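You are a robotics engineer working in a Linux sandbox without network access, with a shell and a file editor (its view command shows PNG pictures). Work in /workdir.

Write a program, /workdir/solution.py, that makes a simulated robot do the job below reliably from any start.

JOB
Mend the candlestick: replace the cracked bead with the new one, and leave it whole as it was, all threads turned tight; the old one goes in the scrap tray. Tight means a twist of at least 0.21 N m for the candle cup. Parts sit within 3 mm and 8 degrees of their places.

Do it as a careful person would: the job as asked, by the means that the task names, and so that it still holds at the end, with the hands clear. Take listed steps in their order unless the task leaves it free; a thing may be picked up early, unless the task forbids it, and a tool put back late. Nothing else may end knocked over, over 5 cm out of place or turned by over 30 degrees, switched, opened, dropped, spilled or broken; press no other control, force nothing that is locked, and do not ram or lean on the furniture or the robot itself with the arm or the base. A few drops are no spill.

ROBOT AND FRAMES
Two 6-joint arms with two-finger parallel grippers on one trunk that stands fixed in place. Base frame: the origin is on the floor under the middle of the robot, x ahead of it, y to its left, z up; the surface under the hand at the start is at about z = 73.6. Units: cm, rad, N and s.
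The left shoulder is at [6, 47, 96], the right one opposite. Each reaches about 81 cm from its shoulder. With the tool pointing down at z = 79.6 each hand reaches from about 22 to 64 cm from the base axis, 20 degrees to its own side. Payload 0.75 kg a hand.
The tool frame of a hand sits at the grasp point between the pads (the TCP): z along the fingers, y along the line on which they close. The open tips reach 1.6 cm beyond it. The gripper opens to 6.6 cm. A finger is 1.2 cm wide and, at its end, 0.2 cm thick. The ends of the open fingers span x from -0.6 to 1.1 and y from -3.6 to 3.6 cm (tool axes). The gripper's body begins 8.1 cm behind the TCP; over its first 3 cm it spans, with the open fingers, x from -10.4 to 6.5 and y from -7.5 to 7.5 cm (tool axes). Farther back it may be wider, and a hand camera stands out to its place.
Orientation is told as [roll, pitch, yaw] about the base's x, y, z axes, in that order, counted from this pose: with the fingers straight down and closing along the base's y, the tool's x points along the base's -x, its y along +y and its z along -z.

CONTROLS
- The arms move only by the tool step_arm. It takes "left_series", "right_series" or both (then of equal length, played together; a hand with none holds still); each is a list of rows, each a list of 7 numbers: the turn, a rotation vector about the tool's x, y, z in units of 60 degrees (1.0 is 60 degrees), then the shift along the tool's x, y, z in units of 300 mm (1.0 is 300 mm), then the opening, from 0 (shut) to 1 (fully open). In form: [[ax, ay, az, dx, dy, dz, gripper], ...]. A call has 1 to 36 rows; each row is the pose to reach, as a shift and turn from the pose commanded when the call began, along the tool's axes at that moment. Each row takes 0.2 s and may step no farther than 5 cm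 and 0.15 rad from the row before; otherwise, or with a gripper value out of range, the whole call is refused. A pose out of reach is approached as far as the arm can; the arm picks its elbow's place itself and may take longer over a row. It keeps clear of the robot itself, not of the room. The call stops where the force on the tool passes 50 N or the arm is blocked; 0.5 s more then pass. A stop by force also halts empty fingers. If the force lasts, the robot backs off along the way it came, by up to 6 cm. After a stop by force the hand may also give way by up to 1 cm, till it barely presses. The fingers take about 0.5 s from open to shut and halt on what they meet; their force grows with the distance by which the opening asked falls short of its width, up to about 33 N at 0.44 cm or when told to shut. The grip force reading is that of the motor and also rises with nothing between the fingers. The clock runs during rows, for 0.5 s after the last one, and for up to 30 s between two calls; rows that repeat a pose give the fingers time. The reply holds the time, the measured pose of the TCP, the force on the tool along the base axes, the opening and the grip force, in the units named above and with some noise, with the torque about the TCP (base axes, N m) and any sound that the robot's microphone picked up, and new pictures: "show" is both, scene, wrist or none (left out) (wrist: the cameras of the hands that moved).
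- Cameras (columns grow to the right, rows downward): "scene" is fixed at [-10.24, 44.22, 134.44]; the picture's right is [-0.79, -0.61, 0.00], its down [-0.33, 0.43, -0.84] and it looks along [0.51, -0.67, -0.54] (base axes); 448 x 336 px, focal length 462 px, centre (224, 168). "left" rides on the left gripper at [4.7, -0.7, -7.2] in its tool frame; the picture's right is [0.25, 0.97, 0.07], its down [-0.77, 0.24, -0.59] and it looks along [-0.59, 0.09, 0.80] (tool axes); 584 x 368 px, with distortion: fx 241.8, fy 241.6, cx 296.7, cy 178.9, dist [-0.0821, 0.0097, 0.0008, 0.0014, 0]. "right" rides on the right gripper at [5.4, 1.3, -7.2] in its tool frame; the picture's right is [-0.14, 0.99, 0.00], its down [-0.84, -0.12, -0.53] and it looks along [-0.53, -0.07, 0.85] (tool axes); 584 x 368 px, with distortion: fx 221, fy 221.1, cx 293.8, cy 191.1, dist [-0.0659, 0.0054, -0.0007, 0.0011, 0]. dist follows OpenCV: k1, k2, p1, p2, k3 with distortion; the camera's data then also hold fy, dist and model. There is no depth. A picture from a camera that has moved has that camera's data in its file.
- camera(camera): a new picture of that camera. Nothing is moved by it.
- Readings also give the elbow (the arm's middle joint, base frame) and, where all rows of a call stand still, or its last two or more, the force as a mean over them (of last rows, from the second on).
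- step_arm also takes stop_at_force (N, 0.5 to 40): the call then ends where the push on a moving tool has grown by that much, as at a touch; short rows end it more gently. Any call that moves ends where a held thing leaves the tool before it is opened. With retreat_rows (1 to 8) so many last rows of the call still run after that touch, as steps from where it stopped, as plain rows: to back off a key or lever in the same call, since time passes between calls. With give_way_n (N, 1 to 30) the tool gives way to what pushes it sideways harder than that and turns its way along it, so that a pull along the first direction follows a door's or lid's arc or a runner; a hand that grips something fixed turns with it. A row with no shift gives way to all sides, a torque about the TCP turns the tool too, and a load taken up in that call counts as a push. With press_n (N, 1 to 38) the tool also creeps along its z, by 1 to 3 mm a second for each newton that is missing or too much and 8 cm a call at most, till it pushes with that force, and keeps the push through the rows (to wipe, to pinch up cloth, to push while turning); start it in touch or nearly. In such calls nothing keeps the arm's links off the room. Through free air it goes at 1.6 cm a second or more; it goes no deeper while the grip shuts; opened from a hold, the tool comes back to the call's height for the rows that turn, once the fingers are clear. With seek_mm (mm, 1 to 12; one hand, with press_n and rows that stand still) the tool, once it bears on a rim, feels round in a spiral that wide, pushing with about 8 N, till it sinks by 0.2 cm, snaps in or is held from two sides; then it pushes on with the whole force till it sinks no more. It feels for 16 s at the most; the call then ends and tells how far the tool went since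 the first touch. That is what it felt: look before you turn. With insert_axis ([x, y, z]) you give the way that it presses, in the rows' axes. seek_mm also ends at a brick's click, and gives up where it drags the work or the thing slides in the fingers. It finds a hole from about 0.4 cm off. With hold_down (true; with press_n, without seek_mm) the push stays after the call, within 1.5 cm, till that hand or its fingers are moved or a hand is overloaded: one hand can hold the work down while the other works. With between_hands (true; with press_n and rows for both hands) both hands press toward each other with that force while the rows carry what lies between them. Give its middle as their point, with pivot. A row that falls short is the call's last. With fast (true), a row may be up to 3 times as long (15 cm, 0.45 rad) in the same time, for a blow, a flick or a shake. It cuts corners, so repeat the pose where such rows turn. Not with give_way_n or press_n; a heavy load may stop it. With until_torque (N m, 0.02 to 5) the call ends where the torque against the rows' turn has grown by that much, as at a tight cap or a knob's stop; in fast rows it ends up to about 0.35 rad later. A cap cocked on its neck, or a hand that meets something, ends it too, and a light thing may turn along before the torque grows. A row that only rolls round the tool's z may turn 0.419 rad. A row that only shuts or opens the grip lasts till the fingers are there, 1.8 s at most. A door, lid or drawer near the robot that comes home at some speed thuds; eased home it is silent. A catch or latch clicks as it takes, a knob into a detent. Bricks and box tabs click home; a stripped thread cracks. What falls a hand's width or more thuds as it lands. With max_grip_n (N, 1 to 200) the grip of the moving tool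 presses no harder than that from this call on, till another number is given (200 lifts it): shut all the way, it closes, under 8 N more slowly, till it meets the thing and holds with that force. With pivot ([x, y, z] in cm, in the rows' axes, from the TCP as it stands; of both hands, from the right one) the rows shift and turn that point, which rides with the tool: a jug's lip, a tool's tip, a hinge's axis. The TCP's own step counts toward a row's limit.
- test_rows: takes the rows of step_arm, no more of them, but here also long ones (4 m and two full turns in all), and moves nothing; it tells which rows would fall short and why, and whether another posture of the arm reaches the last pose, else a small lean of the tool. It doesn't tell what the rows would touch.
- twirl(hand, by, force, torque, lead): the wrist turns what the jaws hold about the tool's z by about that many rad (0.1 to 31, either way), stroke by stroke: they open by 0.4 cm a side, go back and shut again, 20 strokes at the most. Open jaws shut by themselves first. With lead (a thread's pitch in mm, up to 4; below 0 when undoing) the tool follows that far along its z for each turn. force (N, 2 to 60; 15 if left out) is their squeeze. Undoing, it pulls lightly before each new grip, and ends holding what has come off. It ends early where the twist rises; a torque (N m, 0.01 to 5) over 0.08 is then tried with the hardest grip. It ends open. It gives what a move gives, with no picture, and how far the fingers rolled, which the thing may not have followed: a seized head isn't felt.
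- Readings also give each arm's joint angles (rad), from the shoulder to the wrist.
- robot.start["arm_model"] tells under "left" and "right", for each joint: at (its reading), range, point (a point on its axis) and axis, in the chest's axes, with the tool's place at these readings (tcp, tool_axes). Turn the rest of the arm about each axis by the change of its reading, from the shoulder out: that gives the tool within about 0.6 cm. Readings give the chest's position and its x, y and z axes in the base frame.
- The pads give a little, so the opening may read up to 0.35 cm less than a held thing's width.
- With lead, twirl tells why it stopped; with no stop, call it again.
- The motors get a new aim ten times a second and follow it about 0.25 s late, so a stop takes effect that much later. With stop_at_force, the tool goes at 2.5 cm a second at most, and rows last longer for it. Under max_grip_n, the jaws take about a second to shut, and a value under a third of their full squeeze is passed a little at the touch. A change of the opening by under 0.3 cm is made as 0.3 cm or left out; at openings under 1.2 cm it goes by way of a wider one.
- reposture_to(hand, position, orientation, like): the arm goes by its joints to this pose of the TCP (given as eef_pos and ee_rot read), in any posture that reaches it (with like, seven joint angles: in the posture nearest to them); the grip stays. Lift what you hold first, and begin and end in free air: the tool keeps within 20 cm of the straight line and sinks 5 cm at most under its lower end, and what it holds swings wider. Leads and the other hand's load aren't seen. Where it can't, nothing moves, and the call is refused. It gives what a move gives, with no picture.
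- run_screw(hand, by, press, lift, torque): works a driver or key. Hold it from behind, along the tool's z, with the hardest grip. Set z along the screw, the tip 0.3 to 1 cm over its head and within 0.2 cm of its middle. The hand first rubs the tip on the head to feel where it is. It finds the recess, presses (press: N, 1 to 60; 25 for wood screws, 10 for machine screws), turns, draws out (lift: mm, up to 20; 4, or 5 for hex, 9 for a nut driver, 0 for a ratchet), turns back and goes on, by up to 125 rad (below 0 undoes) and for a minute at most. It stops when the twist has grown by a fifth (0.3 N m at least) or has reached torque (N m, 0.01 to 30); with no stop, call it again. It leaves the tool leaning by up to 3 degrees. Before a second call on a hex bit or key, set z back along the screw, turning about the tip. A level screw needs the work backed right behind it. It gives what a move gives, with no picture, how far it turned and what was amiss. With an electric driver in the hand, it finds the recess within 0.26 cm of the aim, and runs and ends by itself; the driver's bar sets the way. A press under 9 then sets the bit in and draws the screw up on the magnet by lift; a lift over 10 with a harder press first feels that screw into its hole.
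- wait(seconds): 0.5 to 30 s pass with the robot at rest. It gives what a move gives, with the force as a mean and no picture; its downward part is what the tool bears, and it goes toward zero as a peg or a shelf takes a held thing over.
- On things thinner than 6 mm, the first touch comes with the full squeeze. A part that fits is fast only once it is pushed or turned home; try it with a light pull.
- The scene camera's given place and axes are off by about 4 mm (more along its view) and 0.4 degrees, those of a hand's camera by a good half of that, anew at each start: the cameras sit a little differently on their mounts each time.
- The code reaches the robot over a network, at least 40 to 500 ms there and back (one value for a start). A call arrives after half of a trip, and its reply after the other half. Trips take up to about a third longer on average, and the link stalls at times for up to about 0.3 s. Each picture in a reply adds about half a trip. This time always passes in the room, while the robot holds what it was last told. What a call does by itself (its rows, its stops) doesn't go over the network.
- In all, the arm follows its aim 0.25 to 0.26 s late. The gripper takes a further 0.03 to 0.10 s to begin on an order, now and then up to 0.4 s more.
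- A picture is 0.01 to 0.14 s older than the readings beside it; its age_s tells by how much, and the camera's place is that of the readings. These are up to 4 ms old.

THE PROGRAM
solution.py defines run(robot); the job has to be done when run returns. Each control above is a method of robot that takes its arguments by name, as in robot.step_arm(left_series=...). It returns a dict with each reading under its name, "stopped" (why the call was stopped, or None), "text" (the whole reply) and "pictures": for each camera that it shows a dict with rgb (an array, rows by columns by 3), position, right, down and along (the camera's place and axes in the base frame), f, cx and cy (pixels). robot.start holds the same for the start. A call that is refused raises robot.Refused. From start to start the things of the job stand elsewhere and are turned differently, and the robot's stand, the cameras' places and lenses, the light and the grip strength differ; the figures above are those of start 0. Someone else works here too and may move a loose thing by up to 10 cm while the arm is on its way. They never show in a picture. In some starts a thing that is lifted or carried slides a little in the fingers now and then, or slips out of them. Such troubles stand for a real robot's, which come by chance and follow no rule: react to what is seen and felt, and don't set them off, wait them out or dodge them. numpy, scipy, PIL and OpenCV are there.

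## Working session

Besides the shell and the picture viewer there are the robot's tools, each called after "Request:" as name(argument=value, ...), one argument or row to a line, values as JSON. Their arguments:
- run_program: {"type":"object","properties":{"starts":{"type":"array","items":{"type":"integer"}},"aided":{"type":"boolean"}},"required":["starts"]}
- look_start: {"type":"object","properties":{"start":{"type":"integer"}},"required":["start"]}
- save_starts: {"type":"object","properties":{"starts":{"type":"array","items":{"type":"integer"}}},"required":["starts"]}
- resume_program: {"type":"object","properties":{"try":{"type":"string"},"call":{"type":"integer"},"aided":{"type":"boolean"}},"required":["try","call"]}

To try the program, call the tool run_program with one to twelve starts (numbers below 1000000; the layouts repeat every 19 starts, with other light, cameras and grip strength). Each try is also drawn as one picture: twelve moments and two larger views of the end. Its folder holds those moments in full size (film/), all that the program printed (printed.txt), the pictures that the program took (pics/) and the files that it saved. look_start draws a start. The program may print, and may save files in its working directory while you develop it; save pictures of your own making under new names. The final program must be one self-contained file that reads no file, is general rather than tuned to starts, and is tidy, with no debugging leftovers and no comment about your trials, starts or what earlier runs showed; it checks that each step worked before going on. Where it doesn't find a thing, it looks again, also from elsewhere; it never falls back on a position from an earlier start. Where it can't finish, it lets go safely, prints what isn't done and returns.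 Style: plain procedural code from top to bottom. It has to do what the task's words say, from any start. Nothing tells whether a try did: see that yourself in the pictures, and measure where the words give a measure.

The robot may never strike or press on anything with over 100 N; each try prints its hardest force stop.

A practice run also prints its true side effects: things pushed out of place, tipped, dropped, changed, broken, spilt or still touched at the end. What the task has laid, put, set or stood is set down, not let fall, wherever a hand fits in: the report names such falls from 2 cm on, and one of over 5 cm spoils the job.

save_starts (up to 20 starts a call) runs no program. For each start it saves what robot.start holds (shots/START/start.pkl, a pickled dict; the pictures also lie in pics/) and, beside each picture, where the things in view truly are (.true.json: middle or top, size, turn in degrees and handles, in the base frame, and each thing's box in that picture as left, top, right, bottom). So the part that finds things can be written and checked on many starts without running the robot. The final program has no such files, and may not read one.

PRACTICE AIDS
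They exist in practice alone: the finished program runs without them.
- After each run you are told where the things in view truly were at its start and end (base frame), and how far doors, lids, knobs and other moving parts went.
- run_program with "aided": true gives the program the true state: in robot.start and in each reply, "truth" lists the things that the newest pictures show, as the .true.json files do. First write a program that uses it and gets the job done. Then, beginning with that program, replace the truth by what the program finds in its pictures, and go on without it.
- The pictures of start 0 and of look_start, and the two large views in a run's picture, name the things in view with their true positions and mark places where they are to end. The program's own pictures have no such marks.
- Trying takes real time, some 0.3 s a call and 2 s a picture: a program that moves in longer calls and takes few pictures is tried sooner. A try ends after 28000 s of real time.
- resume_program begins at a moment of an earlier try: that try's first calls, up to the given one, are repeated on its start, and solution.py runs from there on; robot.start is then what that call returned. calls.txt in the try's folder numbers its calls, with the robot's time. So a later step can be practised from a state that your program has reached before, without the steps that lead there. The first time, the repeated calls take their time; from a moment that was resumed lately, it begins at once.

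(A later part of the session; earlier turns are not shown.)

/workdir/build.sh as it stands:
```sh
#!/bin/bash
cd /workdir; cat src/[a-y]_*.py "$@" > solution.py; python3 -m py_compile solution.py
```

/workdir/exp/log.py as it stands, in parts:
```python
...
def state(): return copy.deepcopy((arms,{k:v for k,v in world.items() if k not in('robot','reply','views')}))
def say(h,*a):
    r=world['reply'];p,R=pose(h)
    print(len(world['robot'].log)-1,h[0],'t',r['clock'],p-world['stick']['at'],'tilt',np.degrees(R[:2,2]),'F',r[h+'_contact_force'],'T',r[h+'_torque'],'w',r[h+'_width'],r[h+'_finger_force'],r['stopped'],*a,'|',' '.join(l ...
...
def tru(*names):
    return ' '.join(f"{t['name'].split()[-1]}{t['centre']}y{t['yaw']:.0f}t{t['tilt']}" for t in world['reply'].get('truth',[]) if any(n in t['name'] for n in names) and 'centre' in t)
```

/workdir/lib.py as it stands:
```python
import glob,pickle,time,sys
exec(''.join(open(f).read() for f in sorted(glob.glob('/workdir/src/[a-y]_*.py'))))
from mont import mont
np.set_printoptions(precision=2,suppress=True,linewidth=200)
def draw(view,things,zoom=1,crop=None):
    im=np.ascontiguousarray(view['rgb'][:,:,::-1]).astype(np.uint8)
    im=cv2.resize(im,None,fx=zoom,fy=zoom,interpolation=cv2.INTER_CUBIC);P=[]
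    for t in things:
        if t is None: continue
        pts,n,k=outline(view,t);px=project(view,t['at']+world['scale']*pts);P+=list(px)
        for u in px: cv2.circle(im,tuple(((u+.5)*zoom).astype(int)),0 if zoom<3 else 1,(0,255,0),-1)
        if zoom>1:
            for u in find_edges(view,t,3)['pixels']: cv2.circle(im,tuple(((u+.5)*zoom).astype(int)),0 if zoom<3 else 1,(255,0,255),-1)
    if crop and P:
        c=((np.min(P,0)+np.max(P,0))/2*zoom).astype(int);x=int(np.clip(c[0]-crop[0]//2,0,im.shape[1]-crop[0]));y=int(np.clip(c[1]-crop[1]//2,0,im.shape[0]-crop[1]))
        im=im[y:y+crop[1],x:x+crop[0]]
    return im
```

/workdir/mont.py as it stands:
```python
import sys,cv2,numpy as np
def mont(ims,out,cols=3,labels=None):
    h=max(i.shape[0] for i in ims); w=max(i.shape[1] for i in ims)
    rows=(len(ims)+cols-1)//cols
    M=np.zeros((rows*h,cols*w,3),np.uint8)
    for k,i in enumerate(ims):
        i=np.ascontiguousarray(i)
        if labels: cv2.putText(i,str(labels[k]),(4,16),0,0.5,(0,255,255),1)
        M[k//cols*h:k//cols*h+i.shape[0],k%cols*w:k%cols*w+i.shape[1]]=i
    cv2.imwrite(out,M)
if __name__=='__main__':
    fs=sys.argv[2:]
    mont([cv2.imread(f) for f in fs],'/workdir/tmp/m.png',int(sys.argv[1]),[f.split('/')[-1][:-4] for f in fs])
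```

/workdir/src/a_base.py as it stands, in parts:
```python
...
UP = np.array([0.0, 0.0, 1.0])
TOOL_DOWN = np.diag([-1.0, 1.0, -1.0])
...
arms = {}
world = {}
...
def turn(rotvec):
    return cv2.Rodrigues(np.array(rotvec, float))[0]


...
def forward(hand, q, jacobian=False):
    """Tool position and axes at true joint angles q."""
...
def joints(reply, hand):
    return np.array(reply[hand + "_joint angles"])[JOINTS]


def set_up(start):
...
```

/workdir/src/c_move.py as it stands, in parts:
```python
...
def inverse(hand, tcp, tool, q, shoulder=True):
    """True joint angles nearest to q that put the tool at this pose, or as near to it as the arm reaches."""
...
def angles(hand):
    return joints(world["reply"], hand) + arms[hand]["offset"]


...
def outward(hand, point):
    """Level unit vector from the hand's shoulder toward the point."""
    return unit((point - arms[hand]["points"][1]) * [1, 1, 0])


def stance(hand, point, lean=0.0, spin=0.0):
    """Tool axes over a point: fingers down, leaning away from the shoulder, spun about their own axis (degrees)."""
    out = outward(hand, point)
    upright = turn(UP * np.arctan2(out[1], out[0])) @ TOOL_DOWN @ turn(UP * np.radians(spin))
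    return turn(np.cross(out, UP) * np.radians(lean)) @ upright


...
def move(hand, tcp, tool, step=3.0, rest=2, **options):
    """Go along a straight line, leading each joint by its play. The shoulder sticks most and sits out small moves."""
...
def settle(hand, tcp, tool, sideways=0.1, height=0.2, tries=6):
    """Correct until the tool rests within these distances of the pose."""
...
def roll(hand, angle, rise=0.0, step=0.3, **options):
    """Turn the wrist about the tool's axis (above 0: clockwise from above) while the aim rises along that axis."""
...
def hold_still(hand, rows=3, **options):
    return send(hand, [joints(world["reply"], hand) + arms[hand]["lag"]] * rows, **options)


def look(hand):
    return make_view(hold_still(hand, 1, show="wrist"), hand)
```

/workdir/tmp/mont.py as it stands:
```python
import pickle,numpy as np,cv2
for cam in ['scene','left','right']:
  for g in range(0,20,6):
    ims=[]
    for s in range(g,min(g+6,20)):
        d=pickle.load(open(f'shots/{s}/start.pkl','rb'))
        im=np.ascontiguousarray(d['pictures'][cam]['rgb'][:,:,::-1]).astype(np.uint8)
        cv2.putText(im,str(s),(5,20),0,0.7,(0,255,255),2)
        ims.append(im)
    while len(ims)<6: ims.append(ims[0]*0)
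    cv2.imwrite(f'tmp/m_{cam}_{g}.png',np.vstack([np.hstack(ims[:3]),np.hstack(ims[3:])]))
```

Request:
run_program(
  starts=[0],
  aided=true,
)

```text
start 0: the program ran to its end; ended at 214 s after 108 calls; force stops 0; side effects: none; picture: runs/008_start0/film.png
truly, at the start (base frame, cm): candlestick foot middle [38.2, -2.8, 81.2], turned -94.0 degrees; brass spacer middle [38.2, -2.8, 77.9], turned -94.0 degrees; large blue bead middle [38.2, -2.8, 79.7], turned -94.0 degrees; new bead middle [33.7, 9.5, 76.0], turned -90.0 degrees; large blue bead middle [38.2, -2.8, 85.6], turned -94.0 degrees; candle cup middle [38.2, -2.8, 88.9], turned -94.0 degrees; cracked bead middle [38.2, -2.8, 82.6], turned -94.0 degrees; scrap tray top [33.2, -20.6, 74.9], turned 98.0 degrees; scrap tray middle [33.2, -20.6, 75.8], turned 98.0 degrees; label middle [32.6, 27.7, 78.7], turned -85.0 degrees; label feeder middle [38.7, 28.2, 78.6], turned -85.0 degrees; repair board middle [33.0, -4.7, 74.0], turned -93.0 degrees; candlestick leaflet middle [67.0, -7.4, 86.9], turned -91.0 degrees; mailer right lid wing middle [29.4, 40.8, 73.7], turned to 0.0 degrees (shut 90.0, open 0.0); mailer tuck flap middle [41.6, 41.0, 73.7], turned to -0.0 degrees (shut 90.0, open 0.0)
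truly, at the end (base frame, cm): candlestick foot middle [38.9, -2.8, 81.2], turned -86.0 degrees; brass spacer middle [38.9, -2.8, 77.9], turned -86.0 degrees; large blue bead middle [38.9, -2.8, 79.7], turned -86.0 degrees; new bead middle [33.7, 9.5, 76.0], turned -90.0 degrees; large blue bead middle [38.9, -2.9, 85.6], turned -87.0 degrees; candle cup middle [38.9, -2.8, 89.3], turned -126.0 degrees; cracked bead middle [38.9, -2.9, 82.6], turned -86.0 degrees; scrap tray top [33.2, -20.6, 74.9], turned 98.0 degrees; repair board middle [33.0, -4.7, 74.0], turned -93.0 degrees; label feeder middle [38.7, 28.2, 78.6], turned -85.0 degrees; scrap tray middle [33.2, -20.6, 75.8], turned 98.0 degrees; candlestick leaflet middle [67.0, -7.4, 86.9], turned -91.0 degrees
truly, parts that move: mailer right lid wing turns from 90 (shut) to 0 (open) degrees: 0 at the start, 0 to 0 on the way, 0 at the end; mailer tuck flap turns from 90 (shut) to 0 (open) degrees: -0 at the start, -0 to -0 on the way, -0 at the end; mailer right back ear turns from 90 (shut) to 0 (open) degrees: 0 at the start, 0 to 0 on the way, 0 at the end
0.08, 0.01] w 4.61 0.0 None | 
78 r t 152.7 [-0.04  0.02 14.84] tilt [-0.42 -0.42] F [-4.8, -6.3, 0.5] T [0.07, -0.14, 0.01] w 2.86 33.2 None | 
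79 r t 156.9 [-0.03  0.1  14.9 ] tilt [-0.17 -0.39] F [-1.1, -1.9, 1.0] T [-0.04, 0.02, 0.0] w 2.86 33.0 None -2.59 | 
80 r t 157.8 [-0.03  0.1  14.9 ] tilt [-0.17 -0.39] F [-1.4, -3.5, 1.1] T [0.06, -0.06, -0.01] w 2.86 33.1 None foot[38.9, -2.8, 81.2]y-86t0 cup[38.9, -2.8, 89.3]y63t1 | 
[38.35 -2.76 74.52] 0.7341772151898734 foot[38.9, -2.8, 81.2]y-86t0 cup[38.9, -2.8, 89.3]y61t0
True
84 r t 165.6 [-0.02  0.08 14.9 ] tilt [-0.25 -0.19] F [1.8, 1.7, 2.1] T [-0.11, 0.07, 0.0] w 4.67 0.0 None | 
85 r t 167.5 [ 0.05 -0.03 14.84] tilt [-0.32 -0.28] F [-3.4, -1.4, 0.7] T [-0.03, -0.02, -0.01] w 2.9 33.1 None | 
86 r t 171.7 [ 0.13 -0.02 14.92] tilt [-0.31  0.  ] F [0.9, 2.8, 0.7] T [-0.02, 0.08, 0.01] w 2.9 32.8 None -2.57 | 
87 r t 172.5 [ 0.13 -0.02 14.92] tilt [-0.31  0.  ] F [1.2, 3.8, 2.1] T [-0.02, 0.04, -0.04] w 2.9 32.8 None foot[38.9, -2.8, 81.2]y-86t0 cup[38.9, -2.8, 89.3]y-1t0 | 
[38.36 -2.8  74.49] 0.7404255319148936 foot[38.9, -2.8, 81.2]y-86t0 cup[38.9, -2.8, 89.3]y-1t0
False
92 r t 181.6 [-0.11  0.04 14.88] tilt [-0.33 -0.49] F [-0.7, -0.6, 0.7] T [0.06, -0.04, -0.06] w 4.59 0.0 None | 
93 r t 183.4 [-0.04  0.03 14.85] tilt [-0.26 -0.4 ] F [2.7, 4.7, 6.9] T [-0.18, 0.04, -0.01] w 2.86 33.0 None | 
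94 r t 187.8 [ 0.02  0.   14.78] tilt [-0.29 -0.16] F [0.5, 1.4, 9.2] T [0.03, 0.08, -0.06] w 2.86 32.8 None -2.59 | 
95 r t 188.6 [ 0.02  0.   14.78] tilt [-0.29 -0.16] F [-0.4, -0.2, 8.8] T [0.08, 0.08, -0.01] w 2.86 32.6 None foot[38.9, -2.8, 81.2]y-86t0 cup[38.9, -2.8, 89.3]y-64t0 | 
[38.33 -2.88 74.44] 0.720164609053498 foot[38.9, -2.8, 81.2]y-86t0 cup[38.9, -2.8, 89.3]y-64t0
False
100 r t 197.7 [-0.04 -0.04 14.54] tilt [-0.08  0.04] F [0.5, 0.8, -1.9] T [0.08, -0.09, 0.05] w 4.58 0.0 None | 
101 r t 199.6 [-0.06 -0.07 14.54] tilt [-0.15 -0.05] F [3.0, 3.6, -0.2] T [-0.05, -0.01, 0.04] w 2.82 33.3 None | 
102 r t 203.8 [-0.05  0.13 15.14] tilt [-0.05  0.16] F [-0.2, -2.3, -3.4] T [0.12, -0.08, 0.02] w 2.82 33.3 None -2.57 | 
103 r t 204.6 [-0.05  0.13 15.14] tilt [-0.05  0.16] F [-1.9, -3.0, -3.0] T [0.11, -0.03, 0.0] w 2.82 33.3 None foot[38.9, -2.8, 81.2]y-86t0 cup[39.0, -2.7, 89.9]y-126t0 | 
[38.28 -2.86 74.45] 0.7272727272727273 foot[38.9, -2.8, 81.2]y-86t0 cup[38.9, -2.8, 89.3]y-126t0
False
108 r t 213.7 [ 0.04 -0.1  14.87] tilt [-0.09 -0.16] F [1.6, 1.3, -1.0] T [0.12, -0.1, 0.0] w 4.62 0.1 None |
```

```bash
cd /workdir && head -52 runs/008_start0/printed.txt | cut -c1-220; ls runs/008_start0/pics | tr '\n' ' '
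```

```text
True
8 r t 15.8 [ 0.08  0.04 19.55] tilt [-0.18 -0.1 ] F [3.2, 5.3, -0.6] T [0.02, -0.02, -0.02] w 6.59 0.1 None | 
False
15 r t 24.9 [ 0.03  0.05 15.16] tilt [0.47 0.42] F [-2.8, -5.4, -0.9] T [0.11, -0.04, -0.02] w 6.59 0.0 None | 
16 r t 26.8 [ 0.03  0.05 15.16] tilt [0.47 0.42] F [-3.3, -3.7, 0.5] T [0.13, -0.32, 0.01] w 2.91 32.7 None | 
17 r t 31.0 [ 0.42  0.02 15.2 ] tilt [0.41 0.61] F [0.5, 0.4, 1.7] T [0.2, -0.05, -0.04] w 2.91 33.1 None -2.57 | 
18 r t 31.8 [ 0.42  0.02 15.2 ] tilt [0.41 0.61] F [0.2, -0.3, 0.9] T [0.22, 0.05, -0.05] w 2.91 33.2 None foot[38.6, -2.9, 81.2]y-88t0 cup[38.6, -2.9, 89.0]y-156t0 | 
[38.01 -2.83 74.42] 0.7260869565217392 foot[38.6, -2.9, 81.2]y-88t0 cup[38.6, -2.9, 89.0]y-156t0
False
23 r t 40.9 [ 0.04 -0.03 14.79] tilt [0.38 0.49] F [1.9, 2.1, 1.7] T [-0.11, 0.05, 0.01] w 4.61 0.1 None | 
24 r t 42.7 [ 0.01 -0.01 14.79] tilt [0.29 0.55] F [1.3, 2.2, 1.1] T [-0.06, -0.02, 0.02] w 2.9 32.9 None | 
25 r t 47.0 [ 0.04 -0.03 14.9 ] tilt [0.35 1.  ] F [-0.6, -1.0, 2.4] T [0.25, 0.16, -0.03] w 2.9 33.2 None -2.57 | 
26 r t 47.8 [ 0.04 -0.03 14.9 ] tilt [0.35 1.  ] F [-1.1, -1.9, -0.3] T [0.02, -0.09, -0.02] w 2.9 32.8 None foot[38.6, -2.9, 81.2]y-88t0 cup[38.6, -2.9, 89.1]y141t0 | 
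[38.01 -2.91 74.4 ] 0.7051282051282052 foot[38.6, -2.9, 81.2]y-88t0 cup[38.6, -2.9, 89.1]y141t0
False
31 r t 56.9 [-0.01  0.06 14.88] tilt [0.32 0.11] F [1.3, 0.7, 1.5] T [-0.11, 0.06, 0.05] w 4.59 0.0 None | 
32 r t 58.7 [-0.02  0.08 14.99] tilt [0.34 0.23] F [0.7, -2.6, 1.1] T [-0.04, 0.04, 0.05] w 2.88 33.5 None | 
33 r t 63.0 [ 0.03  0.05 14.99] tilt [0.21 0.33] F [1.4, 1.9, 10.4] T [0.08, 0.11, -0.05] w 2.88 33.4 None -2.58 | 
34 r t 63.8 [ 0.03  0.05 14.99] tilt [0.21 0.33] F [1.9, -0.2, 9.3] T [-0.04, 0.07, -0.04] w 2.88 32.2 None foot[38.6, -2.9, 81.2]y-88t0 cup[38.6, -2.9, 89.1]y79t0 | 
[38.03 -2.88 74.46] 0.7125 foot[38.6, -2.9, 81.2]y-88t0 cup[38.6, -2.9, 89.1]y79t0
False
39 r t 72.9 [ 0.05  0.13 14.83] tilt [0.09 0.27] F [-4.1, -7.1, -0.8] T [0.08, -0.08, -0.03] w 4.58 0.0 None | 
40 r t 74.8 [ 0.05  0.13 14.83] tilt [0.09 0.27] F [-2.2, -1.5, -0.3] T [-0.16, -0.17, 0.01] w 2.9 33.3 None | 
41 r t 79.0 [ 0.14  0.09 14.89] tilt [0.15 0.73] F [-0.1, 3.1, 4.1] T [-0.42, 0.06, -0.05] w 2.86 33.1 None -2.58 | 
42 r t 79.8 [ 0.14  0.09 14.89] tilt [0.15 0.73] F [1.1, 2.2, 2.4] T [-0.34, 0.01, -0.04] w 2.86 33.8 None foot[38.6, -2.8, 81.2]y-88t0 cup[38.6, -2.9, 89.2]y15t0 | 
[38.05 -2.8  74.42] 0.7100840336134454 foot[38.6, -2.8, 81.2]y-88t0 cup[38.6, -2.8, 89.2]y15t0
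False
47 r t 88.9 [-0.    0.13 15.33] tilt [0.24 0.3 ] F [-4.0, -5.2, -1.4] T [0.09, -0.04, 0.01] w 4.58 0.1 None | 
48 r t 90.8 [-0.    0.13 15.33] tilt [0.24 0.3 ] F [-4.1, -5.3, -0.6] T [0.15, 0.16, -0.01] w 2.88 33.6 None | 
49 r t 95.0 [ 0.39  0.04 15.34] tilt [0.64 0.44] F [1.0, -1.2, 0.6] T [0.42, 0.07, -0.04] w 2.86 33.0 None -2.57 | 
50 r t 95.8 [ 0.39  0.04 15.34] tilt [0.64 0.44] F [0.0, -1.5, 0.5] T [0.37, 0.06, -0.02] w 2.86 33.4 None foot[38.9, -2.8, 81.2]y-86t0 cup[38.9, -2.8, 89.3]y-48t0 | 
[38.34 -2.94 74.4 ] 0.6956521739130435 foot[38.9, -2.9, 81.2]y-86t0 cup[38.9, -2.9, 89.3]y-48t0
False
55 r t 105.0 [-0.03  0.09 14.82] tilt [0.41 0.33] F [0.7, 2.3, 1.0] T [-0.07, 0.07, -0.02] w 4.58 0.0 None | 
56 r t 106.8 [-0.06  0.12 14.76] tilt [0.35 0.44] F [1.4, 3.8, 9.5] T [-0.22, 0.05, 0.0] w 2.86 33.0 None | 
57 r t 111.1 [-0.12  0.09 14.83] tilt [0.06 0.79] F [-1.9, -2.0, 2.4] T [-0.04, 0.04, -0.01] w 2.86 33.1 None -2.58 | 
58 r t 111.9 [-0.09  0.07 14.83] tilt [0.15 0.73] F [-2.0, -1.8, 2.6] T [-0.07, 0.05, -0.04] w 2.86 32.8 None foot[38.9, -2.9, 81.2]y-86t0 cup[38.8, -2.9, 89.3]y-110t1 | 
[38.27 -2.78 74.44] 0.7130801687763713 foot[38.9, -2.9, 81.2]y-86t0 cup[38.8, -2.9, 89.3]y-110t0
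True
62 r t 119.8 [-0.04  0.03 14.67] tilt [-0.07  0.25] F [-2.8, -5.2, -0.3] T [0.03, -0.07, 0.01] w 4.58 0.1 None | 
63 r t 121.6 [ 0.02  0.01 14.7 ] tilt [0.24 0.09] F [-3.5, -5.9, 0.1] T [0.08, -0.01, 0.0] w 2.85 33.3 None | 
64 r t 125.9 [ 0.1   0.   14.62] tilt [ 0.01 -0.23] F [-0.4, -2.5, 0.4] T [0.0, -0.01, -0.03] w 2.85 32.9 None -2.57 | 
65 r t 126.8 [ 0.1   0.03 14.62] tilt [-0.   -0.16] F [2.1, 2.0, 2.7] T [-0.11, 0.04, 0.01] w 2.85 33.3 None foot[38.9, -2.8, 81.2]y-86t0 cup[38.8, -2.8, 89.3]y-172t0 | 
[38.37 -2.86 74.45] 0.7344398340248963 foot[38.9, -2.8, 81.2]y-86t0 cup[38.8, -2.8, 89.3]y-172t0
False
70 r t 135.8 [ 0.1   0.01 14.61] tilt [ 0.05 -0.26] F [0.9, 1.2, 1.5] T [-0.11, 0.02, -0.03] w 4.64 0.0 None | 
71 r t 137.7 [-0.01 -0.04 14.59] tilt [-0.26 -0.39] F [-4.8, -4.3, 1.0] T [0.11, -0.04, 0.0] w 2.82 32.4 None | 
72 r t 142.1 [ 0.03  0.03 14.59] tilt [-0.16 -0.18] F [0.5, 0.6, 6.4] T [0.04, -0.05, -0.04] w 2.82 32.4 None -2.58 | 
73 r t 142.9 [ 0.03  0.03 14.59] tilt [-0.16 -0.18] F [-0.4, 0.3, 6.9] T [0.08, -0.07, 0.02] w 2.82 32.8 None foot[38.9, -2.8, 81.2]y-86t0 cup[38.9, -2.8, 89.3]y125t0 | 
[38.4  -2.85 74.52] 0.7416666666666667 foot[38.9, -2.8, 81.2]y-86t0 cup[38.9, -2.9, 89.3]y124t0
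True
77 r t 150.9 [-0.01 -0.01 14.8 ] tilt [-0.26 -0.39] F [-3.6, -5.7, -0.6] T [0.05, -0.08, 0.01] w 4.61 0.0 None | 
000_left.json 000_left.png 000_right.json 000_right.png 000_scene.json 000_scene.png 011_right.json 011_right.png 023_left.json 023_left.png 027_right.json 027_right.png 033_left.json 033_left.png 038_right.json 038_right.png 044_left.json 044_left.png 049_right.json 049_right.png 055_left.json 055_left.png 060_right.json 060_right.png 066_left.json 066_left.png 071_right.json 071_right.png 077_left.json 077_left.png 081_right.json 081_right.png 086_left.json 086_left.png 089_right.json 089_right.png 096_left.json 096_left.png 099_right.json 099_right.png 104_left.json 104_left.png 108_right.json 108_right.png 113_left.json 113_left.png 116_right.json 116_right.png 122_left.json 122_left.png 126_right.json 126_right.png 131_left.json 131_left.png 135_right.json 135_right.png 
```

```bash
cd /workdir && P=runs/008_start0/pics; python3 mont.py 2 $P/023_left.png $P/131_left.png $P/011_right.png $P/135_right.png; tail -5 runs/008_start0/calls.txt
```

```text
104 206.1 s step_arm
105 210.3 s step_arm
106 211.2 s step_arm
107 212.5 s step_arm
108 213.7 s step_arm
```

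View /workdir/tmp/m.png

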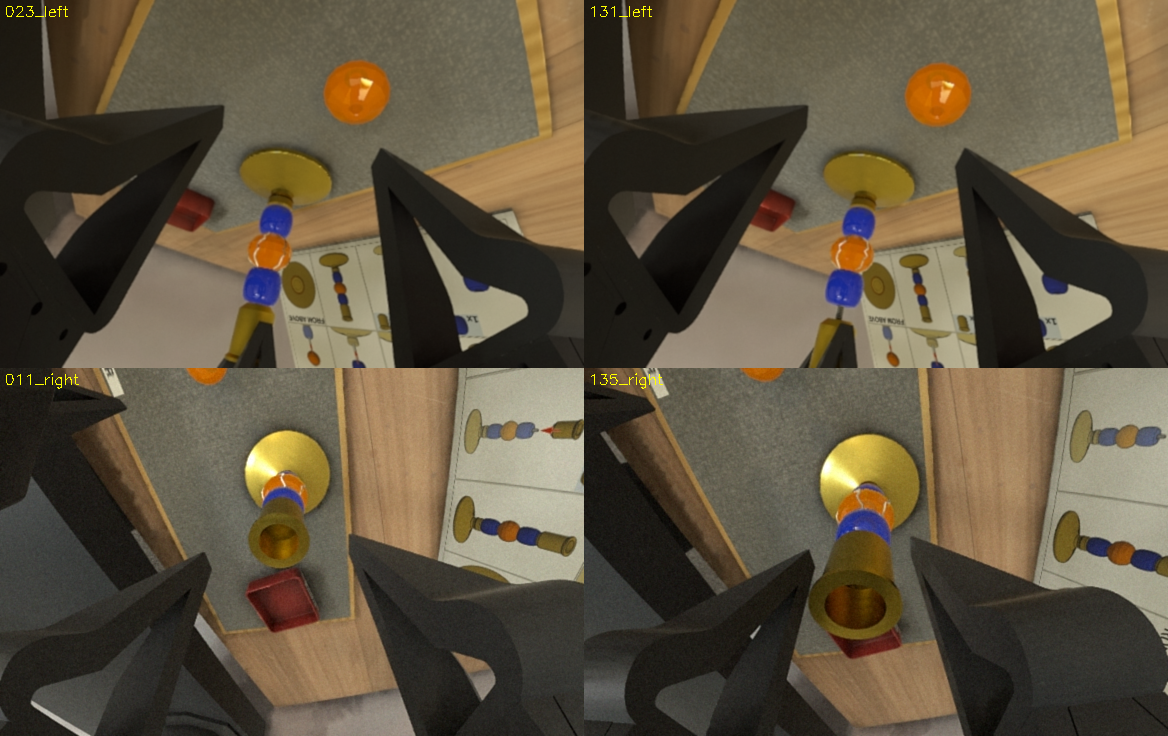

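```bash
cd /workdir && cat >> exp/log.py <<'E'
def load(robot,path):
    a,w=pickle.load(open(path,'rb'));arms.update(a);world.update(w);world['reply']=robot.start
E
cat > exp/e6.py <<'E'
def trial(robot):
    load(robot,'/workdir/runs/008_start0/state.pkl')
    c=world['stick']['at'];s=world['scale']
    h='right';arm=arms[h]
    R=stance(h,c,0,90);roll(h,-1.05)
    settle(h,c+15.6*s*UP,R);say(h)
    arm['grip']=0;hold_still(h,5,max_grip_n=200);say(h)
    move(h,c+19*UP,R,step=.7);look(h);say(h,tru('cup','foot'))
    move(h,c+22*UP,R,step=.7);look(h);say(h,tru('cup','foot'))
    h='left'
    for d,z,l in [(12,12,45),(10,13,70),(8,13,90),(6,12,100),(6,10,110)]:
        move(h,c-d*outward(h,c)+z*UP,stance(h,c,l));look(h);say(h,angles(h))
E
./build.sh exp/log.py exp/e6.py
```

```text
(no output)
```

Request:
resume_program(
  try="008_start0",
  call=108,
  aided=true,
)

```text
start 0: the program ran to its end; ended at 238 s after 17 calls; force stops 0; side effects: stick cup is still touched; picture: runs/009_start0/film.png
truly, at the start (base frame, cm): candlestick foot middle [38.2, -2.8, 81.2], turned -94.0 degrees; brass spacer middle [38.2, -2.8, 77.9], turned -94.0 degrees; large blue bead middle [38.2, -2.8, 79.7], turned -94.0 degrees; new bead middle [33.7, 9.5, 76.0], turned -90.0 degrees; large blue bead middle [38.2, -2.8, 85.6], turned -94.0 degrees; candle cup middle [38.2, -2.8, 88.9], turned -94.0 degrees; cracked bead middle [38.2, -2.8, 82.6], turned -94.0 degrees; scrap tray top [33.2, -20.6, 74.9], turned 98.0 degrees; scrap tray middle [33.2, -20.6, 75.8], turned 98.0 degrees; label middle [32.6, 27.7, 78.7], turned -85.0 degrees; label feeder middle [38.7, 28.2, 78.6], turned -85.0 degrees; repair board middle [33.0, -4.7, 74.0],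 turned -93.0 degrees; candlestick leaflet middle [67.0, -7.4, 86.9], turned -91.0 degrees; mailer right lid wing middle [29.4, 40.8, 73.7], turned to 0.0 degrees (shut 90.0, open 0.0); mailer tuck flap middle [41.6, 41.0, 73.7], turned to -0.0 degrees (shut 90.0, open 0.0)
truly, at the end (base frame, cm): candlestick foot middle [38.9, -2.8, 81.2], turned -86.0 degrees; brass spacer middle [38.9, -2.9, 77.9], turned -86.0 degrees; large blue bead middle [38.9, -2.9, 79.7], turned -86.0 degrees; new bead middle [33.7, 9.5, 76.0], turned -90.0 degrees; large blue bead middle [38.9, -2.8, 85.6], turned -86.0 degrees; candle cup middle [38.7, -2.8, 97.1], turned -126.0 degrees; cracked bead middle [38.9, -2.9, 82.6], turned -86.0 degrees; scrap tray top [33.2, -20.6, 74.9], turned 98.0 degrees; repair board middle [33.0, -4.7, 74.0], turned -93.0 degrees; scrap tray middle [33.2, -20.6, 75.8], turned 98.0 degrees; label feeder middle [38.7, 28.2, 78.6], turned -85.0 degrees; candlestick leaflet middle [67.0, -7.4, 86.9], turned -91.0 degrees
truly, parts that move: mailer right lid wing turns from 90 (shut) to 0 (open) degrees: 0 at the start, 0 to 0 on the way, 0 at the end; mailer tuck flap turns from 90 (shut) to 0 (open) degrees: -0 at the start, -0 to -0 on the way, -0 at the end; mailer right back ear turns from 90 (shut) to 0 (open) degrees: 0 at the start, 0 to 0 on the way, 0 at the end; mailer lid turns from 90 (shut) to 0 (open) degrees: -0 at the start, -0 to -0 on the way, -0 at the end
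2 r t 216.4 [ 0.02 -0.06 15.22] tilt [-0.21 -0.17] F [1.3, 1.8, -1.6] T [-0.07, 0.05, 0.01] w 4.62 0.0 None | 
3 r t 218.2 [ 0.01 -0.02 15.33] tilt [-0.2   0.04] F [0.9, -0.7, -0.1] T [0.02, -0.06, 0.01] w 2.91 33.3 None | 
5 r t 221.2 [-0.12 -0.11 18.12] tilt [-0.29 -0.68] F [0.4, 0.0, -3.5] T [0.08, -0.05, 0.02] w 2.91 32.7 None foot[38.9, -2.8, 81.2]y-86t0 cup[38.7, -3.0, 92.2]y-126t0 | 
7 r t 224.4 [-0.08  0.01 22.99] tilt [0.32 0.36] F [-2.9, -2.5, -2.5] T [0.08, -0.14, -0.02] w 2.91 32.9 None foot[38.9, -2.8, 81.2]y-86t0 cup[38.7, -2.8, 97.1]y-126t1 | 
9 l t 227.3 [-6.69  9.77 11.99] tilt [ 21.89 -34.04] F [3.4, -3.9, -2.6] T [0.11, 0.09, 0.03] w 6.59 0.1 None [ 1.    0.28  2.15  0.04 -0.07 -0.04] | 
11 l t 230.3 [-5.37  8.29 13.05] tilt [ 29.07 -45.43] F [0.5, -1.7, 2.7] T [0.08, 0.08, 0.06] w 6.59 0.0 None [ 0.99  0.41  2.27 -0.01 -0.76  0.  ] | 
13 l t 233.0 [-4.35  6.96 12.72] tilt [ 31.07 -48.14] F [-1.2, 2.9, 3.0] T [0.13, 0.06, 0.01] w 6.59 0.0 None [ 0.99  0.66  2.21 -0.01 -1.28  0.  ] | 
15 l t 235.4 [-3.21  5.11 11.99] tilt [ 30.94 -47.22] F [-1.4, 2.4, 3.5] T [0.12, 0.08, -0.02] w 6.59 0.1 None [ 1.    0.82  2.06  0.01 -1.48 -0.  ] | 
17 l t 237.7 [-3.09  5.05 10.04] tilt [ 29.51 -45.04] F [-2.2, 2.1, 4.0] T [0.09, 0.08, 0.0] w 6.59 0.0 None [ 0.99  1.01  1.92  0.   -1.71 -0.  ] |
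```

```bash
cd /workdir && P=runs/009_start0/pics; ls $P | grep png; python3 mont.py 3 $(ls $P/*.png | grep -v 000_ | tail -7)
```

```text
144_right.png
146_right.png
148_left.png
151_left.png
153_left.png
155_left.png
157_left.png
```

View /workdir/tmp/m.png

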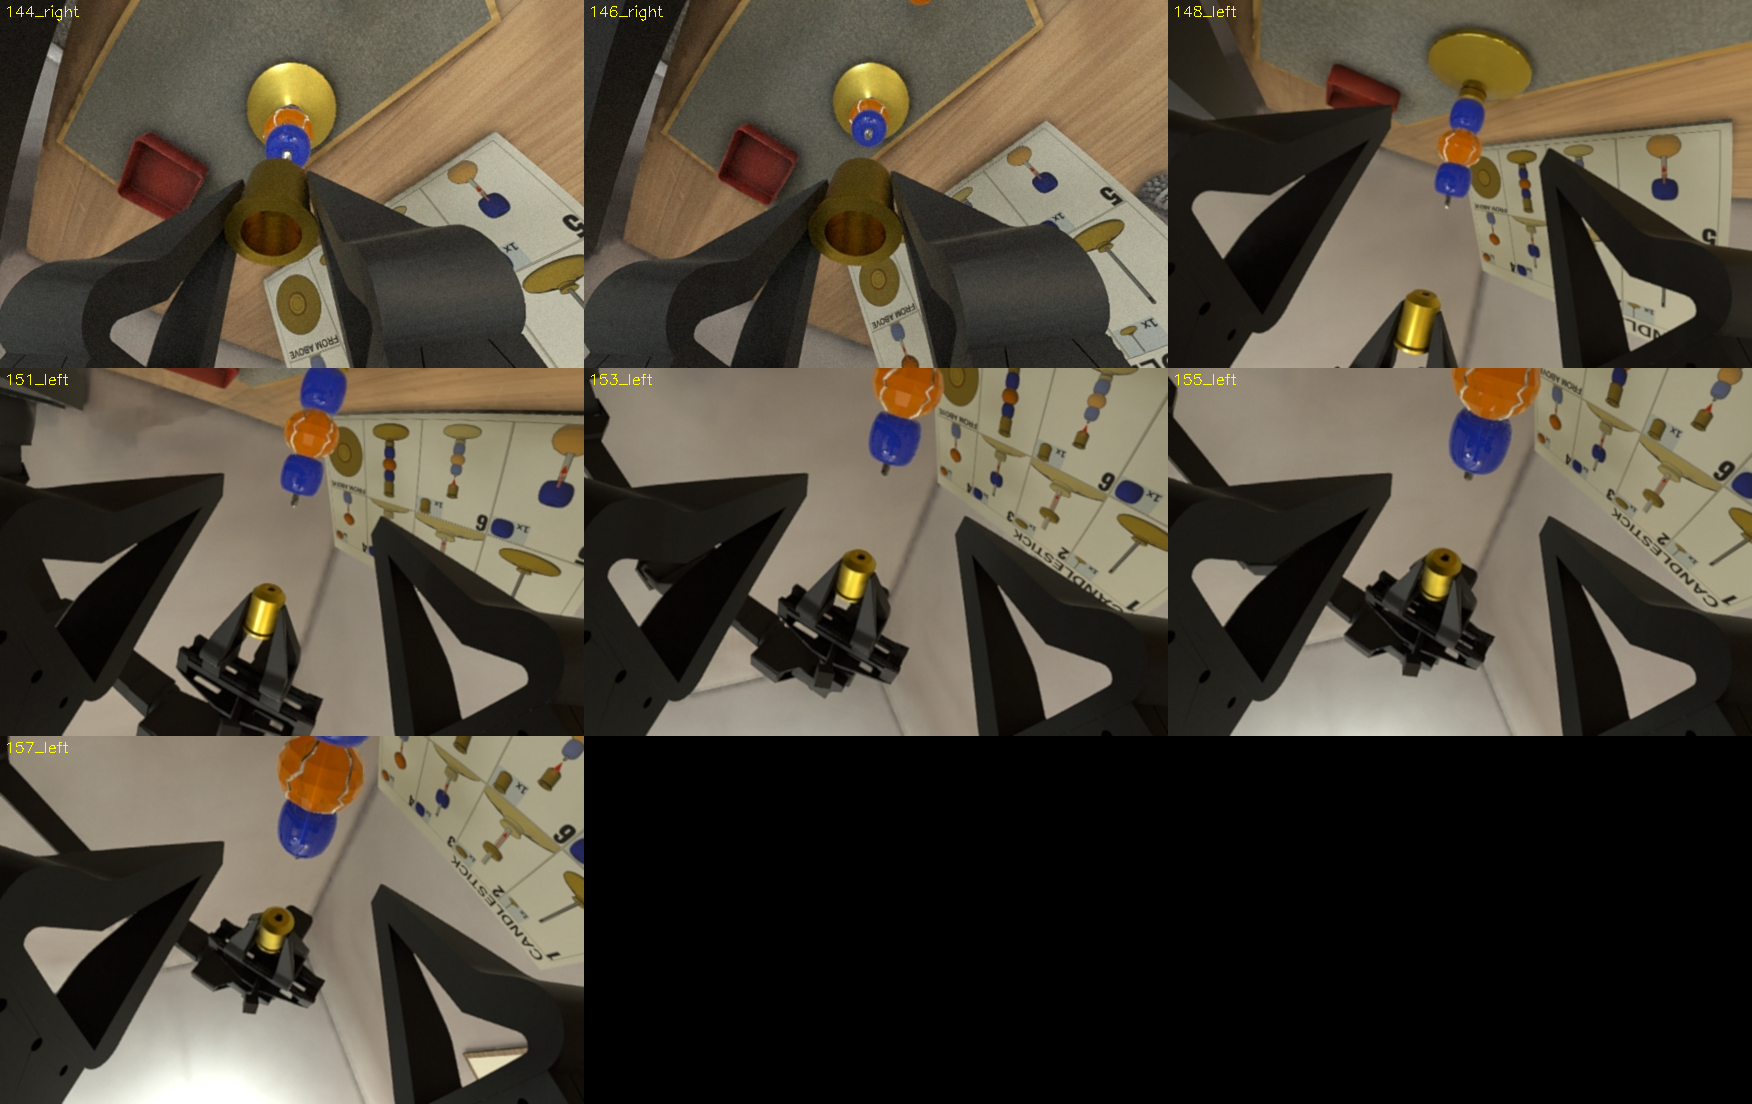

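```bash
cd /workdir && cat > crop.py <<'E'
import sys,cv2
from mont import mont
# usage: crop.py cols half zoom file:x:y ...
cols,half,zoom=map(int,sys.argv[1:4]);ims=[]
for a in sys.argv[4:]:
    f,x,y=a.split(':');im=cv2.imread(f);im=cv2.getRectSubPix(im,(2*half,2*half),(int(x),int(y)))
    ims.append(cv2.resize(im,None,fx=zoom,fy=zoom,interpolation=cv2.INTER_CUBIC))
mont(ims,'/workdir/tmp/m.png',cols)
E
P=runs/009_start0/pics; python3 crop.py 3 36 6 $P/153_left.png:305:85 $P/155_left.png:305:90 $P/151_left.png:298:118 $P/153_left.png:272:205 $P/146_right.png:285:125 runs/008_start0/pics/023_left.png:357:92
```

```text
(no output)
```

View /workdir/tmp/m.png

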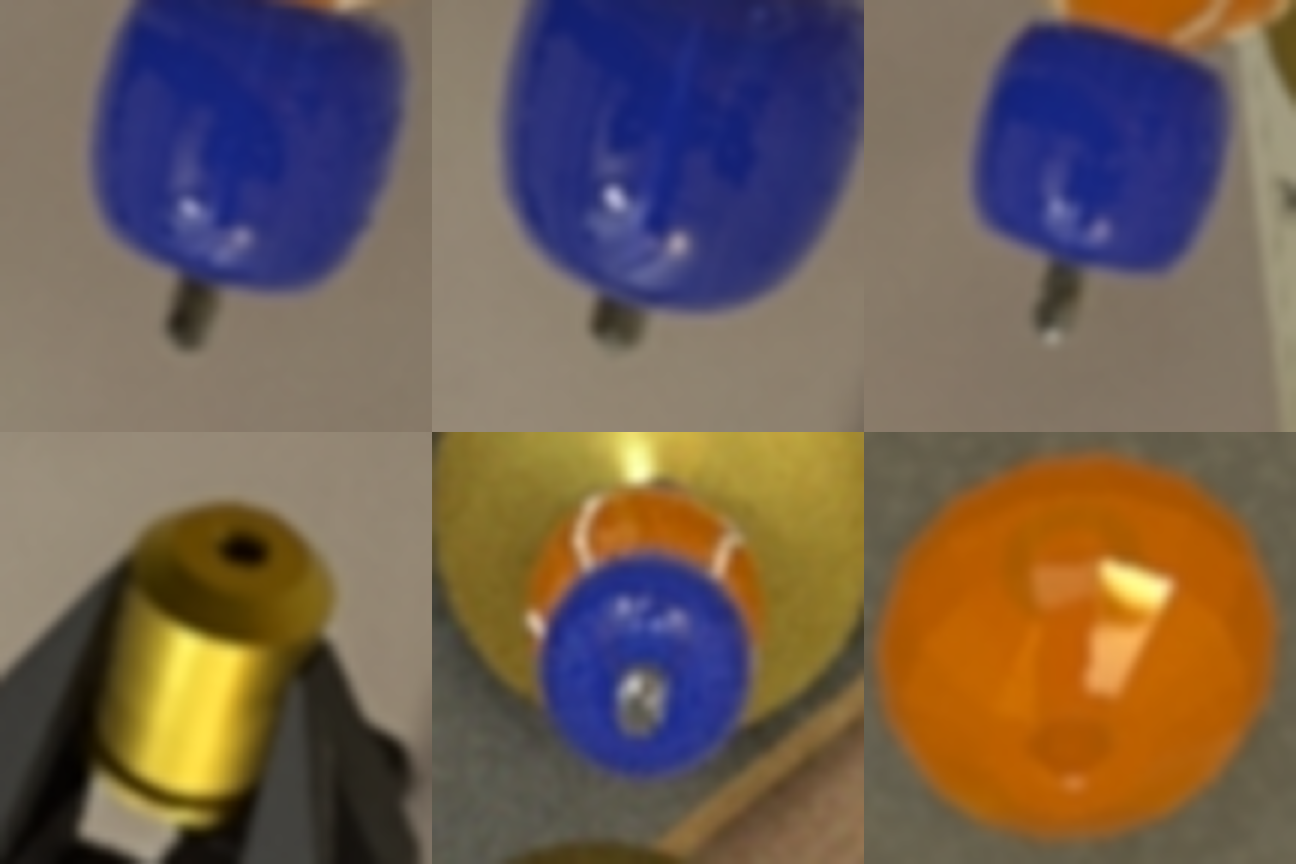

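```bash
cd /workdir && cat > tmp/t3.py <<'E'
import sys;sys.path.insert(0,'/workdir')
from lib import *
L=pickle.load(open('runs/008_start0/log.pkl','rb'))+pickle.load(open('runs/009_start0/log.pkl','rb'))[1:]
set_up(L[0]);h='right'
def meas(r): return np.array(r[h+'_eef_pos']),Rotation.from_euler('xyz',r[h+'_ee_rot']).as_matrix()@TOOL_DOWN
p,R=forward(h,joints(L[0],h))
for i,r in enumerate(L[1:],1):
    rows=r['args'].get(h+'_series')
    if not rows: continue
    w=np.array(rows[-1]);p=p+R@w[3:6]*30;R=R@turn(w[:3]*np.radians(60))
    q=joints(r,h);a=inverse(h,p,R,q);m,M=forward(h,q)
    if i<45 or i>98: print(i,'row',np.round(R@w[3:6]*30,2),'lag',np.round((a-q)*1000).astype(int),'dp',p-m,'model',meas(r)[0]-m,'F',r[h+'_contact_force'])
E
python3 tmp/t3.py
```

```text
2 row [ 2.63 16.24 -3.32] lag [ 9  0  9 -1 -7  8] dp [-0.37  0.22 -0.27] model [-0.05 -0.01  0.03] F [-4.0, -5.6, -1.9]
3 row [ 2.79 -1.12 -4.23] lag [ 1  0  4  7 -5  0] dp [-0.13  0.11 -0.13] model [-0.06  0.01 -0.01] F [-4.4, -5.9, -2.0]
4 row [ 0.16 -0.27  0.9 ] lag [ -4 -30  27  10 -17  -4] dp [-0.07 -0.14  0.83] model [ 0.02 -0.02 -0.05] F [4.1, 4.7, 1.2]
5 row [ 0.07 -0.23  0.29] lag [ -5 -42  19  10 -13  -4] dp [ 0.02 -0.08  1.75] model [-0.05  0.02 -0.04] F [4.9, 7.6, 0.1]
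6 row [0.07 0.04 0.93] lag [ -1 -38  -1   4  -3   2] dp [0.04 0.13 2.14] model [-0.01 -0.03  0.05] F [-0.9, 0.4, -3.5]
7 row [0.02 0.22 0.39] lag [  2 -38  16   6 -12  -1] dp [-0.21  0.1   1.63] model [ 0.04 -0.    0.1 ] F [-1.4, -2.5, -2.4]
8 row [-0.23 -0.01 -0.52] lag [  3 -38  17   4 -10  -4] dp [-0.28  0.07  1.57] model [-0.04 -0.02  0.05] F [3.2, 5.3, -0.6]
9 row [0. 0. 0.] lag [  3 -38  17   4 -10  -4] dp [-0.28  0.07  1.57] model [-0.04 -0.02  0.05] F [3.7, 4.7, -0.7]
10 row [-0.14 -0.1  -6.21] lag [ 1 -3  3  3 -1 -5] dp [-0.11  0.03  0.07] model [ 0.02 -0.07  0.04] F [1.0, 1.9, 0.2]
11 row [ 0.16 -0.25 -0.35] lag [-3 -3 -2  1  4 -2] dp [ 0.13 -0.09  0.23] model [ 0.03 -0.04  0.05] F [2.2, 3.4, 1.7]
12 row [0.25 0.01 0.4 ] lag [-2 -1 -3  7  0 -1] dp [0.06 0.08 0.15] model [-0.07  0.03 -0.03] F [-3.8, -5.3, -0.9]
13 row [-0.36  0.12 -0.31] lag [ 2 -3  0  4  0 -3] dp [-0.15  0.11  0.16] model [-0.05  0.04  0.05] F [1.5, 2.6, 0.8]
14 row [0.09 0.1  0.35] lag [ -1  -3 -12   6   6  -6] dp [0.05 0.19 0.51] model [ 0.06 -0.02  0.09] F [-1.8, -3.0, 0.1]
15 row [0.24 0.01 0.25] lag [-3 -1 -4  9 -1 -7] dp [0.08 0.08 0.17] model [-0.04  0.03  0.01] F [-2.8, -5.4, -0.9]
16 row [0. 0. 0.] lag [-3 -1 -4  9 -1 -7] dp [0.08 0.08 0.17] model [-0.05  0.04  0.01] F [-3.3, -3.7, 0.5]
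17 row [0. 0. 0.] lag [  4  -8  10   6  -6 -18] dp [-0.31  0.12  0.13] model [ 0.   -0.07  0.  ] F [0.5, 0.4, 1.7]
19 row [0. 0. 0.] lag [ 4 -8 10  6 -6 -6] dp [-0.31  0.12  0.13] model [ 0.   -0.07  0.  ] F [0.4, -1.4, -0.2]
20 row [0. 0. 0.] lag [ 0 -8  6  7 -3  7] dp [-0.11  0.02  0.25] model [ 0.02 -0.05  0.05] F [-2.3, -3.0, -0.3]
21 row [0. 0. 0.] lag [ 0 -8  6  7 -3  0] dp [-0.11  0.02  0.25] model [ 0.02 -0.05  0.05] F [-2.9, -3.2, -0.4]
22 row [ 0.1  -0.15 -0.21] lag [-4 -8 13  7 -8  0] dp [-0.01 -0.12  0.04] model [ 0.02 -0.05  0.05] F [1.8, 3.1, 1.4]
23 row [ 0.1  -0.15 -0.2 ] lag [-3 -8 12  8 -7  1] dp [-0.05 -0.09  0.08] model [-0.03  0.01  0.02] F [1.9, 2.1, 1.7]
24 row [0. 0. 0.] lag [-3 -8 12  6 -7  1] dp [-0.02 -0.12  0.08] model [-0.   -0.01  0.02] F [1.3, 2.2, 1.1]
25 row [0. 0. 0.] lag [ -1  -1   3   2   2 -12] dp [-0.06 -0.09 -0.04] model [-0.04 -0.03 -0.05] F [-0.6, -1.0, 2.4]
27 row [0. 0. 0.] lag [-1 -3  3  5  0 -6] dp [-0.07 -0.02  0.07] model [ 0.   -0.02  0.06] F [-1.4, -1.2, -0.8]
28 row [0. 0. 0.] lag [ 0 -3  6  4 -9 13] dp [-0.03  0.09 -0.01] model [0.   0.03 0.06] F [-0.4, 1.2, 1.2]
29 row [0. 0. 0.] lag [ 0 -3  6  3 -9  5] dp [-0.01  0.07 -0.01] model [0.02 0.01 0.06] F [-1.1, -1.4, 1.5]
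30 row [-0.05  0.24  0.01] lag [ 4  4 -2  5 -1  3] dp [-0.21  0.22 -0.15] model [-0.05  0.    0.  ] F [-4.5, -6.5, -0.9]
31 row [-0.23 -0.07 -0.47] lag [ 2  2 11  8 -9  0] dp [-0.26  0.06 -0.45] model [ 0.06 -0.05  0.08] F [1.3, 0.7, 1.5]
32 row [0. 0. 0.] lag [ 2  4 11  7 -9  0] dp [-0.26  0.04 -0.56] model [ 0.04 -0.06 -0.03] F [0.7, -2.6, 1.1]
33 row [0. 0. 0.] lag [ 4  4 11  5 -9 -8] dp [-0.31  0.08 -0.56] model [ 0.02 -0.    0.03] F [1.4, 1.9, 10.4]
35 row [0. 0. 0.] lag [ 4  4 11  5 -9 -3] dp [-0.31  0.08 -0.56] model [ 0.   -0.01  0.01] F [0.0, 0.7, 2.1]
36 row [0. 0. 0.] lag [ 2  2  2  7 -6  7] dp [-0.16  0.18 -0.18] model [-0.   -0.01 -0.  ] F [-0.2, -2.7, -0.5]
37 row [0. 0. 0.] lag [ 2  2  2  7 -6  0] dp [-0.16  0.18 -0.18] model [-0.   -0.01 -0.  ] F [-2.0, -2.9, 1.2]
38 row [0.32 0.1  0.51] lag [-3  2  2 10 -5 -3] dp [-0.01  0.05 -0.15] model [ 0.01 -0.02  0.  ] F [-4.8, -6.0, -0.7]
39 row [-0.01 -0.13 -0.24] lag [ -3  -4  13   8 -12  -3] dp [-0.05 -0.06 -0.18] model [-0.04 -0.03 -0.  ] F [-4.1, -7.1, -0.8]
40 row [0. 0. 0.] lag [ -3  -4  13   8 -12  -1] dp [-0.05 -0.06 -0.18] model [-0.04 -0.02 -0.  ] F [-2.2, -1.5, -0.3]
41 row [0. 0. 0.] lag [  0   2   4   4  -1 -14] dp [-0.14 -0.02 -0.25] model [ 0.01 -0.04  0.01] F [-0.1, 3.1, 4.1]
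43 row [0. 0. 0.] lag [  0  -1   7   5 -10  -3] dp [-0.08  0.1  -0.16] model [ 0.03  0.02 -0.01] F [-5.2, -5.7, -1.3]
44 row [0. 0. 0.] lag [ 0 -3  2  6 -4  8] dp [-0.09  0.1   0.09] model [-0.   -0.02  0.06] F [-4.7, -5.4, -1.2]
99 row [-0.07  0.33  1.7 ] lag [  3 -29  -9   5   2   6] dp [-0.01  0.41  1.89] model [-0.    0.02  0.02] F [4.7, 7.1, -0.4]
100 row [0.03 0.03 0.28] lag [  3 -29 -18   4  11   4] dp [0.02 0.44 2.17] model [-0.02 -0.01  0.02] F [0.5, 0.8, -1.9]
101 row [0. 0. 0.] lag [  3 -29 -18   4   9   4] dp [0.04 0.48 2.17] model [0.03 0.01 0.04] F [3.0, 3.6, -0.2]
102 row [0. 0. 0.] lag [  1 -29   2   3  -7 -14] dp [0.04 0.27 1.57] model [ 0.04 -0.06  0.03] F [-0.2, -2.3, -3.4]
104 row [0. 0. 0.] lag [  1 -29  -2   3   2  -5] dp [-0.01  0.2   1.69] model [ 0.08 -0.06  0.02] F [4.5, 7.0, 0.1]
105 row [0. 0. 0.] lag [  1 -29   0   6  -2   6] dp [-0.03  0.26  1.63] model [0.07 0.   0.06] F [1.2, -0.7, -1.0]
106 row [0. 0. 0.] lag [  1 -29   0   6  -2   0] dp [-0.03  0.26  1.63] model [0.07 0.   0.06] F [0.3, -0.8, -1.8]
107 row [ 0.07 -0.35 -0.5 ] lag [ -4 -29  18   8  -5  -6] dp [-0.06 -0.17  1.06] model [-0.01 -0.04 -0.01] F [0.3, 3.3, -0.4]
108 row [-0.17 -0.2  -0.32] lag [ -2 -29  20   8 -10   0] dp [-0.1  -0.06  1.01] model [ 0.04 -0.04  0.01] F [1.6, 1.3, -1.0]
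109 row [0. 0. 0.] lag [  0 -29  10   5  -6  -8] dp [-0.04  0.09  1.29] model [-0.01  0.02  0.01] F [2.2, 3.2, -1.8]
110 row [-0.07  0.41  0.87] lag [  4 -29   3   4  -4   5] dp [-0.14  0.32  1.53] model [ 0.02 -0.04  0.  ] F [1.3, 1.8, -1.6]
111 row [0. 0. 0.] lag [  4 -27   3   2  -3   5] dp [-0.13  0.27  1.42] model [ 0.04 -0.05 -0.06] F [0.9, -0.7, -0.1]
112 row [-0.09 -0.1   3.81] lag [  2 -36 -14   5   9   0] dp [-0.07  0.27  2.44] model [-0.   -0.04 -0.01] F [0.0, 0.1, -3.7]
113 row [0. 0. 0.] lag [  2 -36 -14   5   9   0] dp [-0.07  0.27  2.44] model [-0.   -0.04 -0.01] F [0.4, 0.0, -3.5]
114 row [ 0.13 -0.17  3.89] lag [ -2 -27   2   5  -7  -6] dp [0.04 0.03 1.44] model [0.02 0.   0.03] F [-1.7, -2.5, -3.7]
115 row [0. 0. 0.] lag [ -2 -27   2   5  -7  -6] dp [0.04 0.03 1.44] model [0.02 0.   0.03] F [-2.9, -2.5, -2.5]
```

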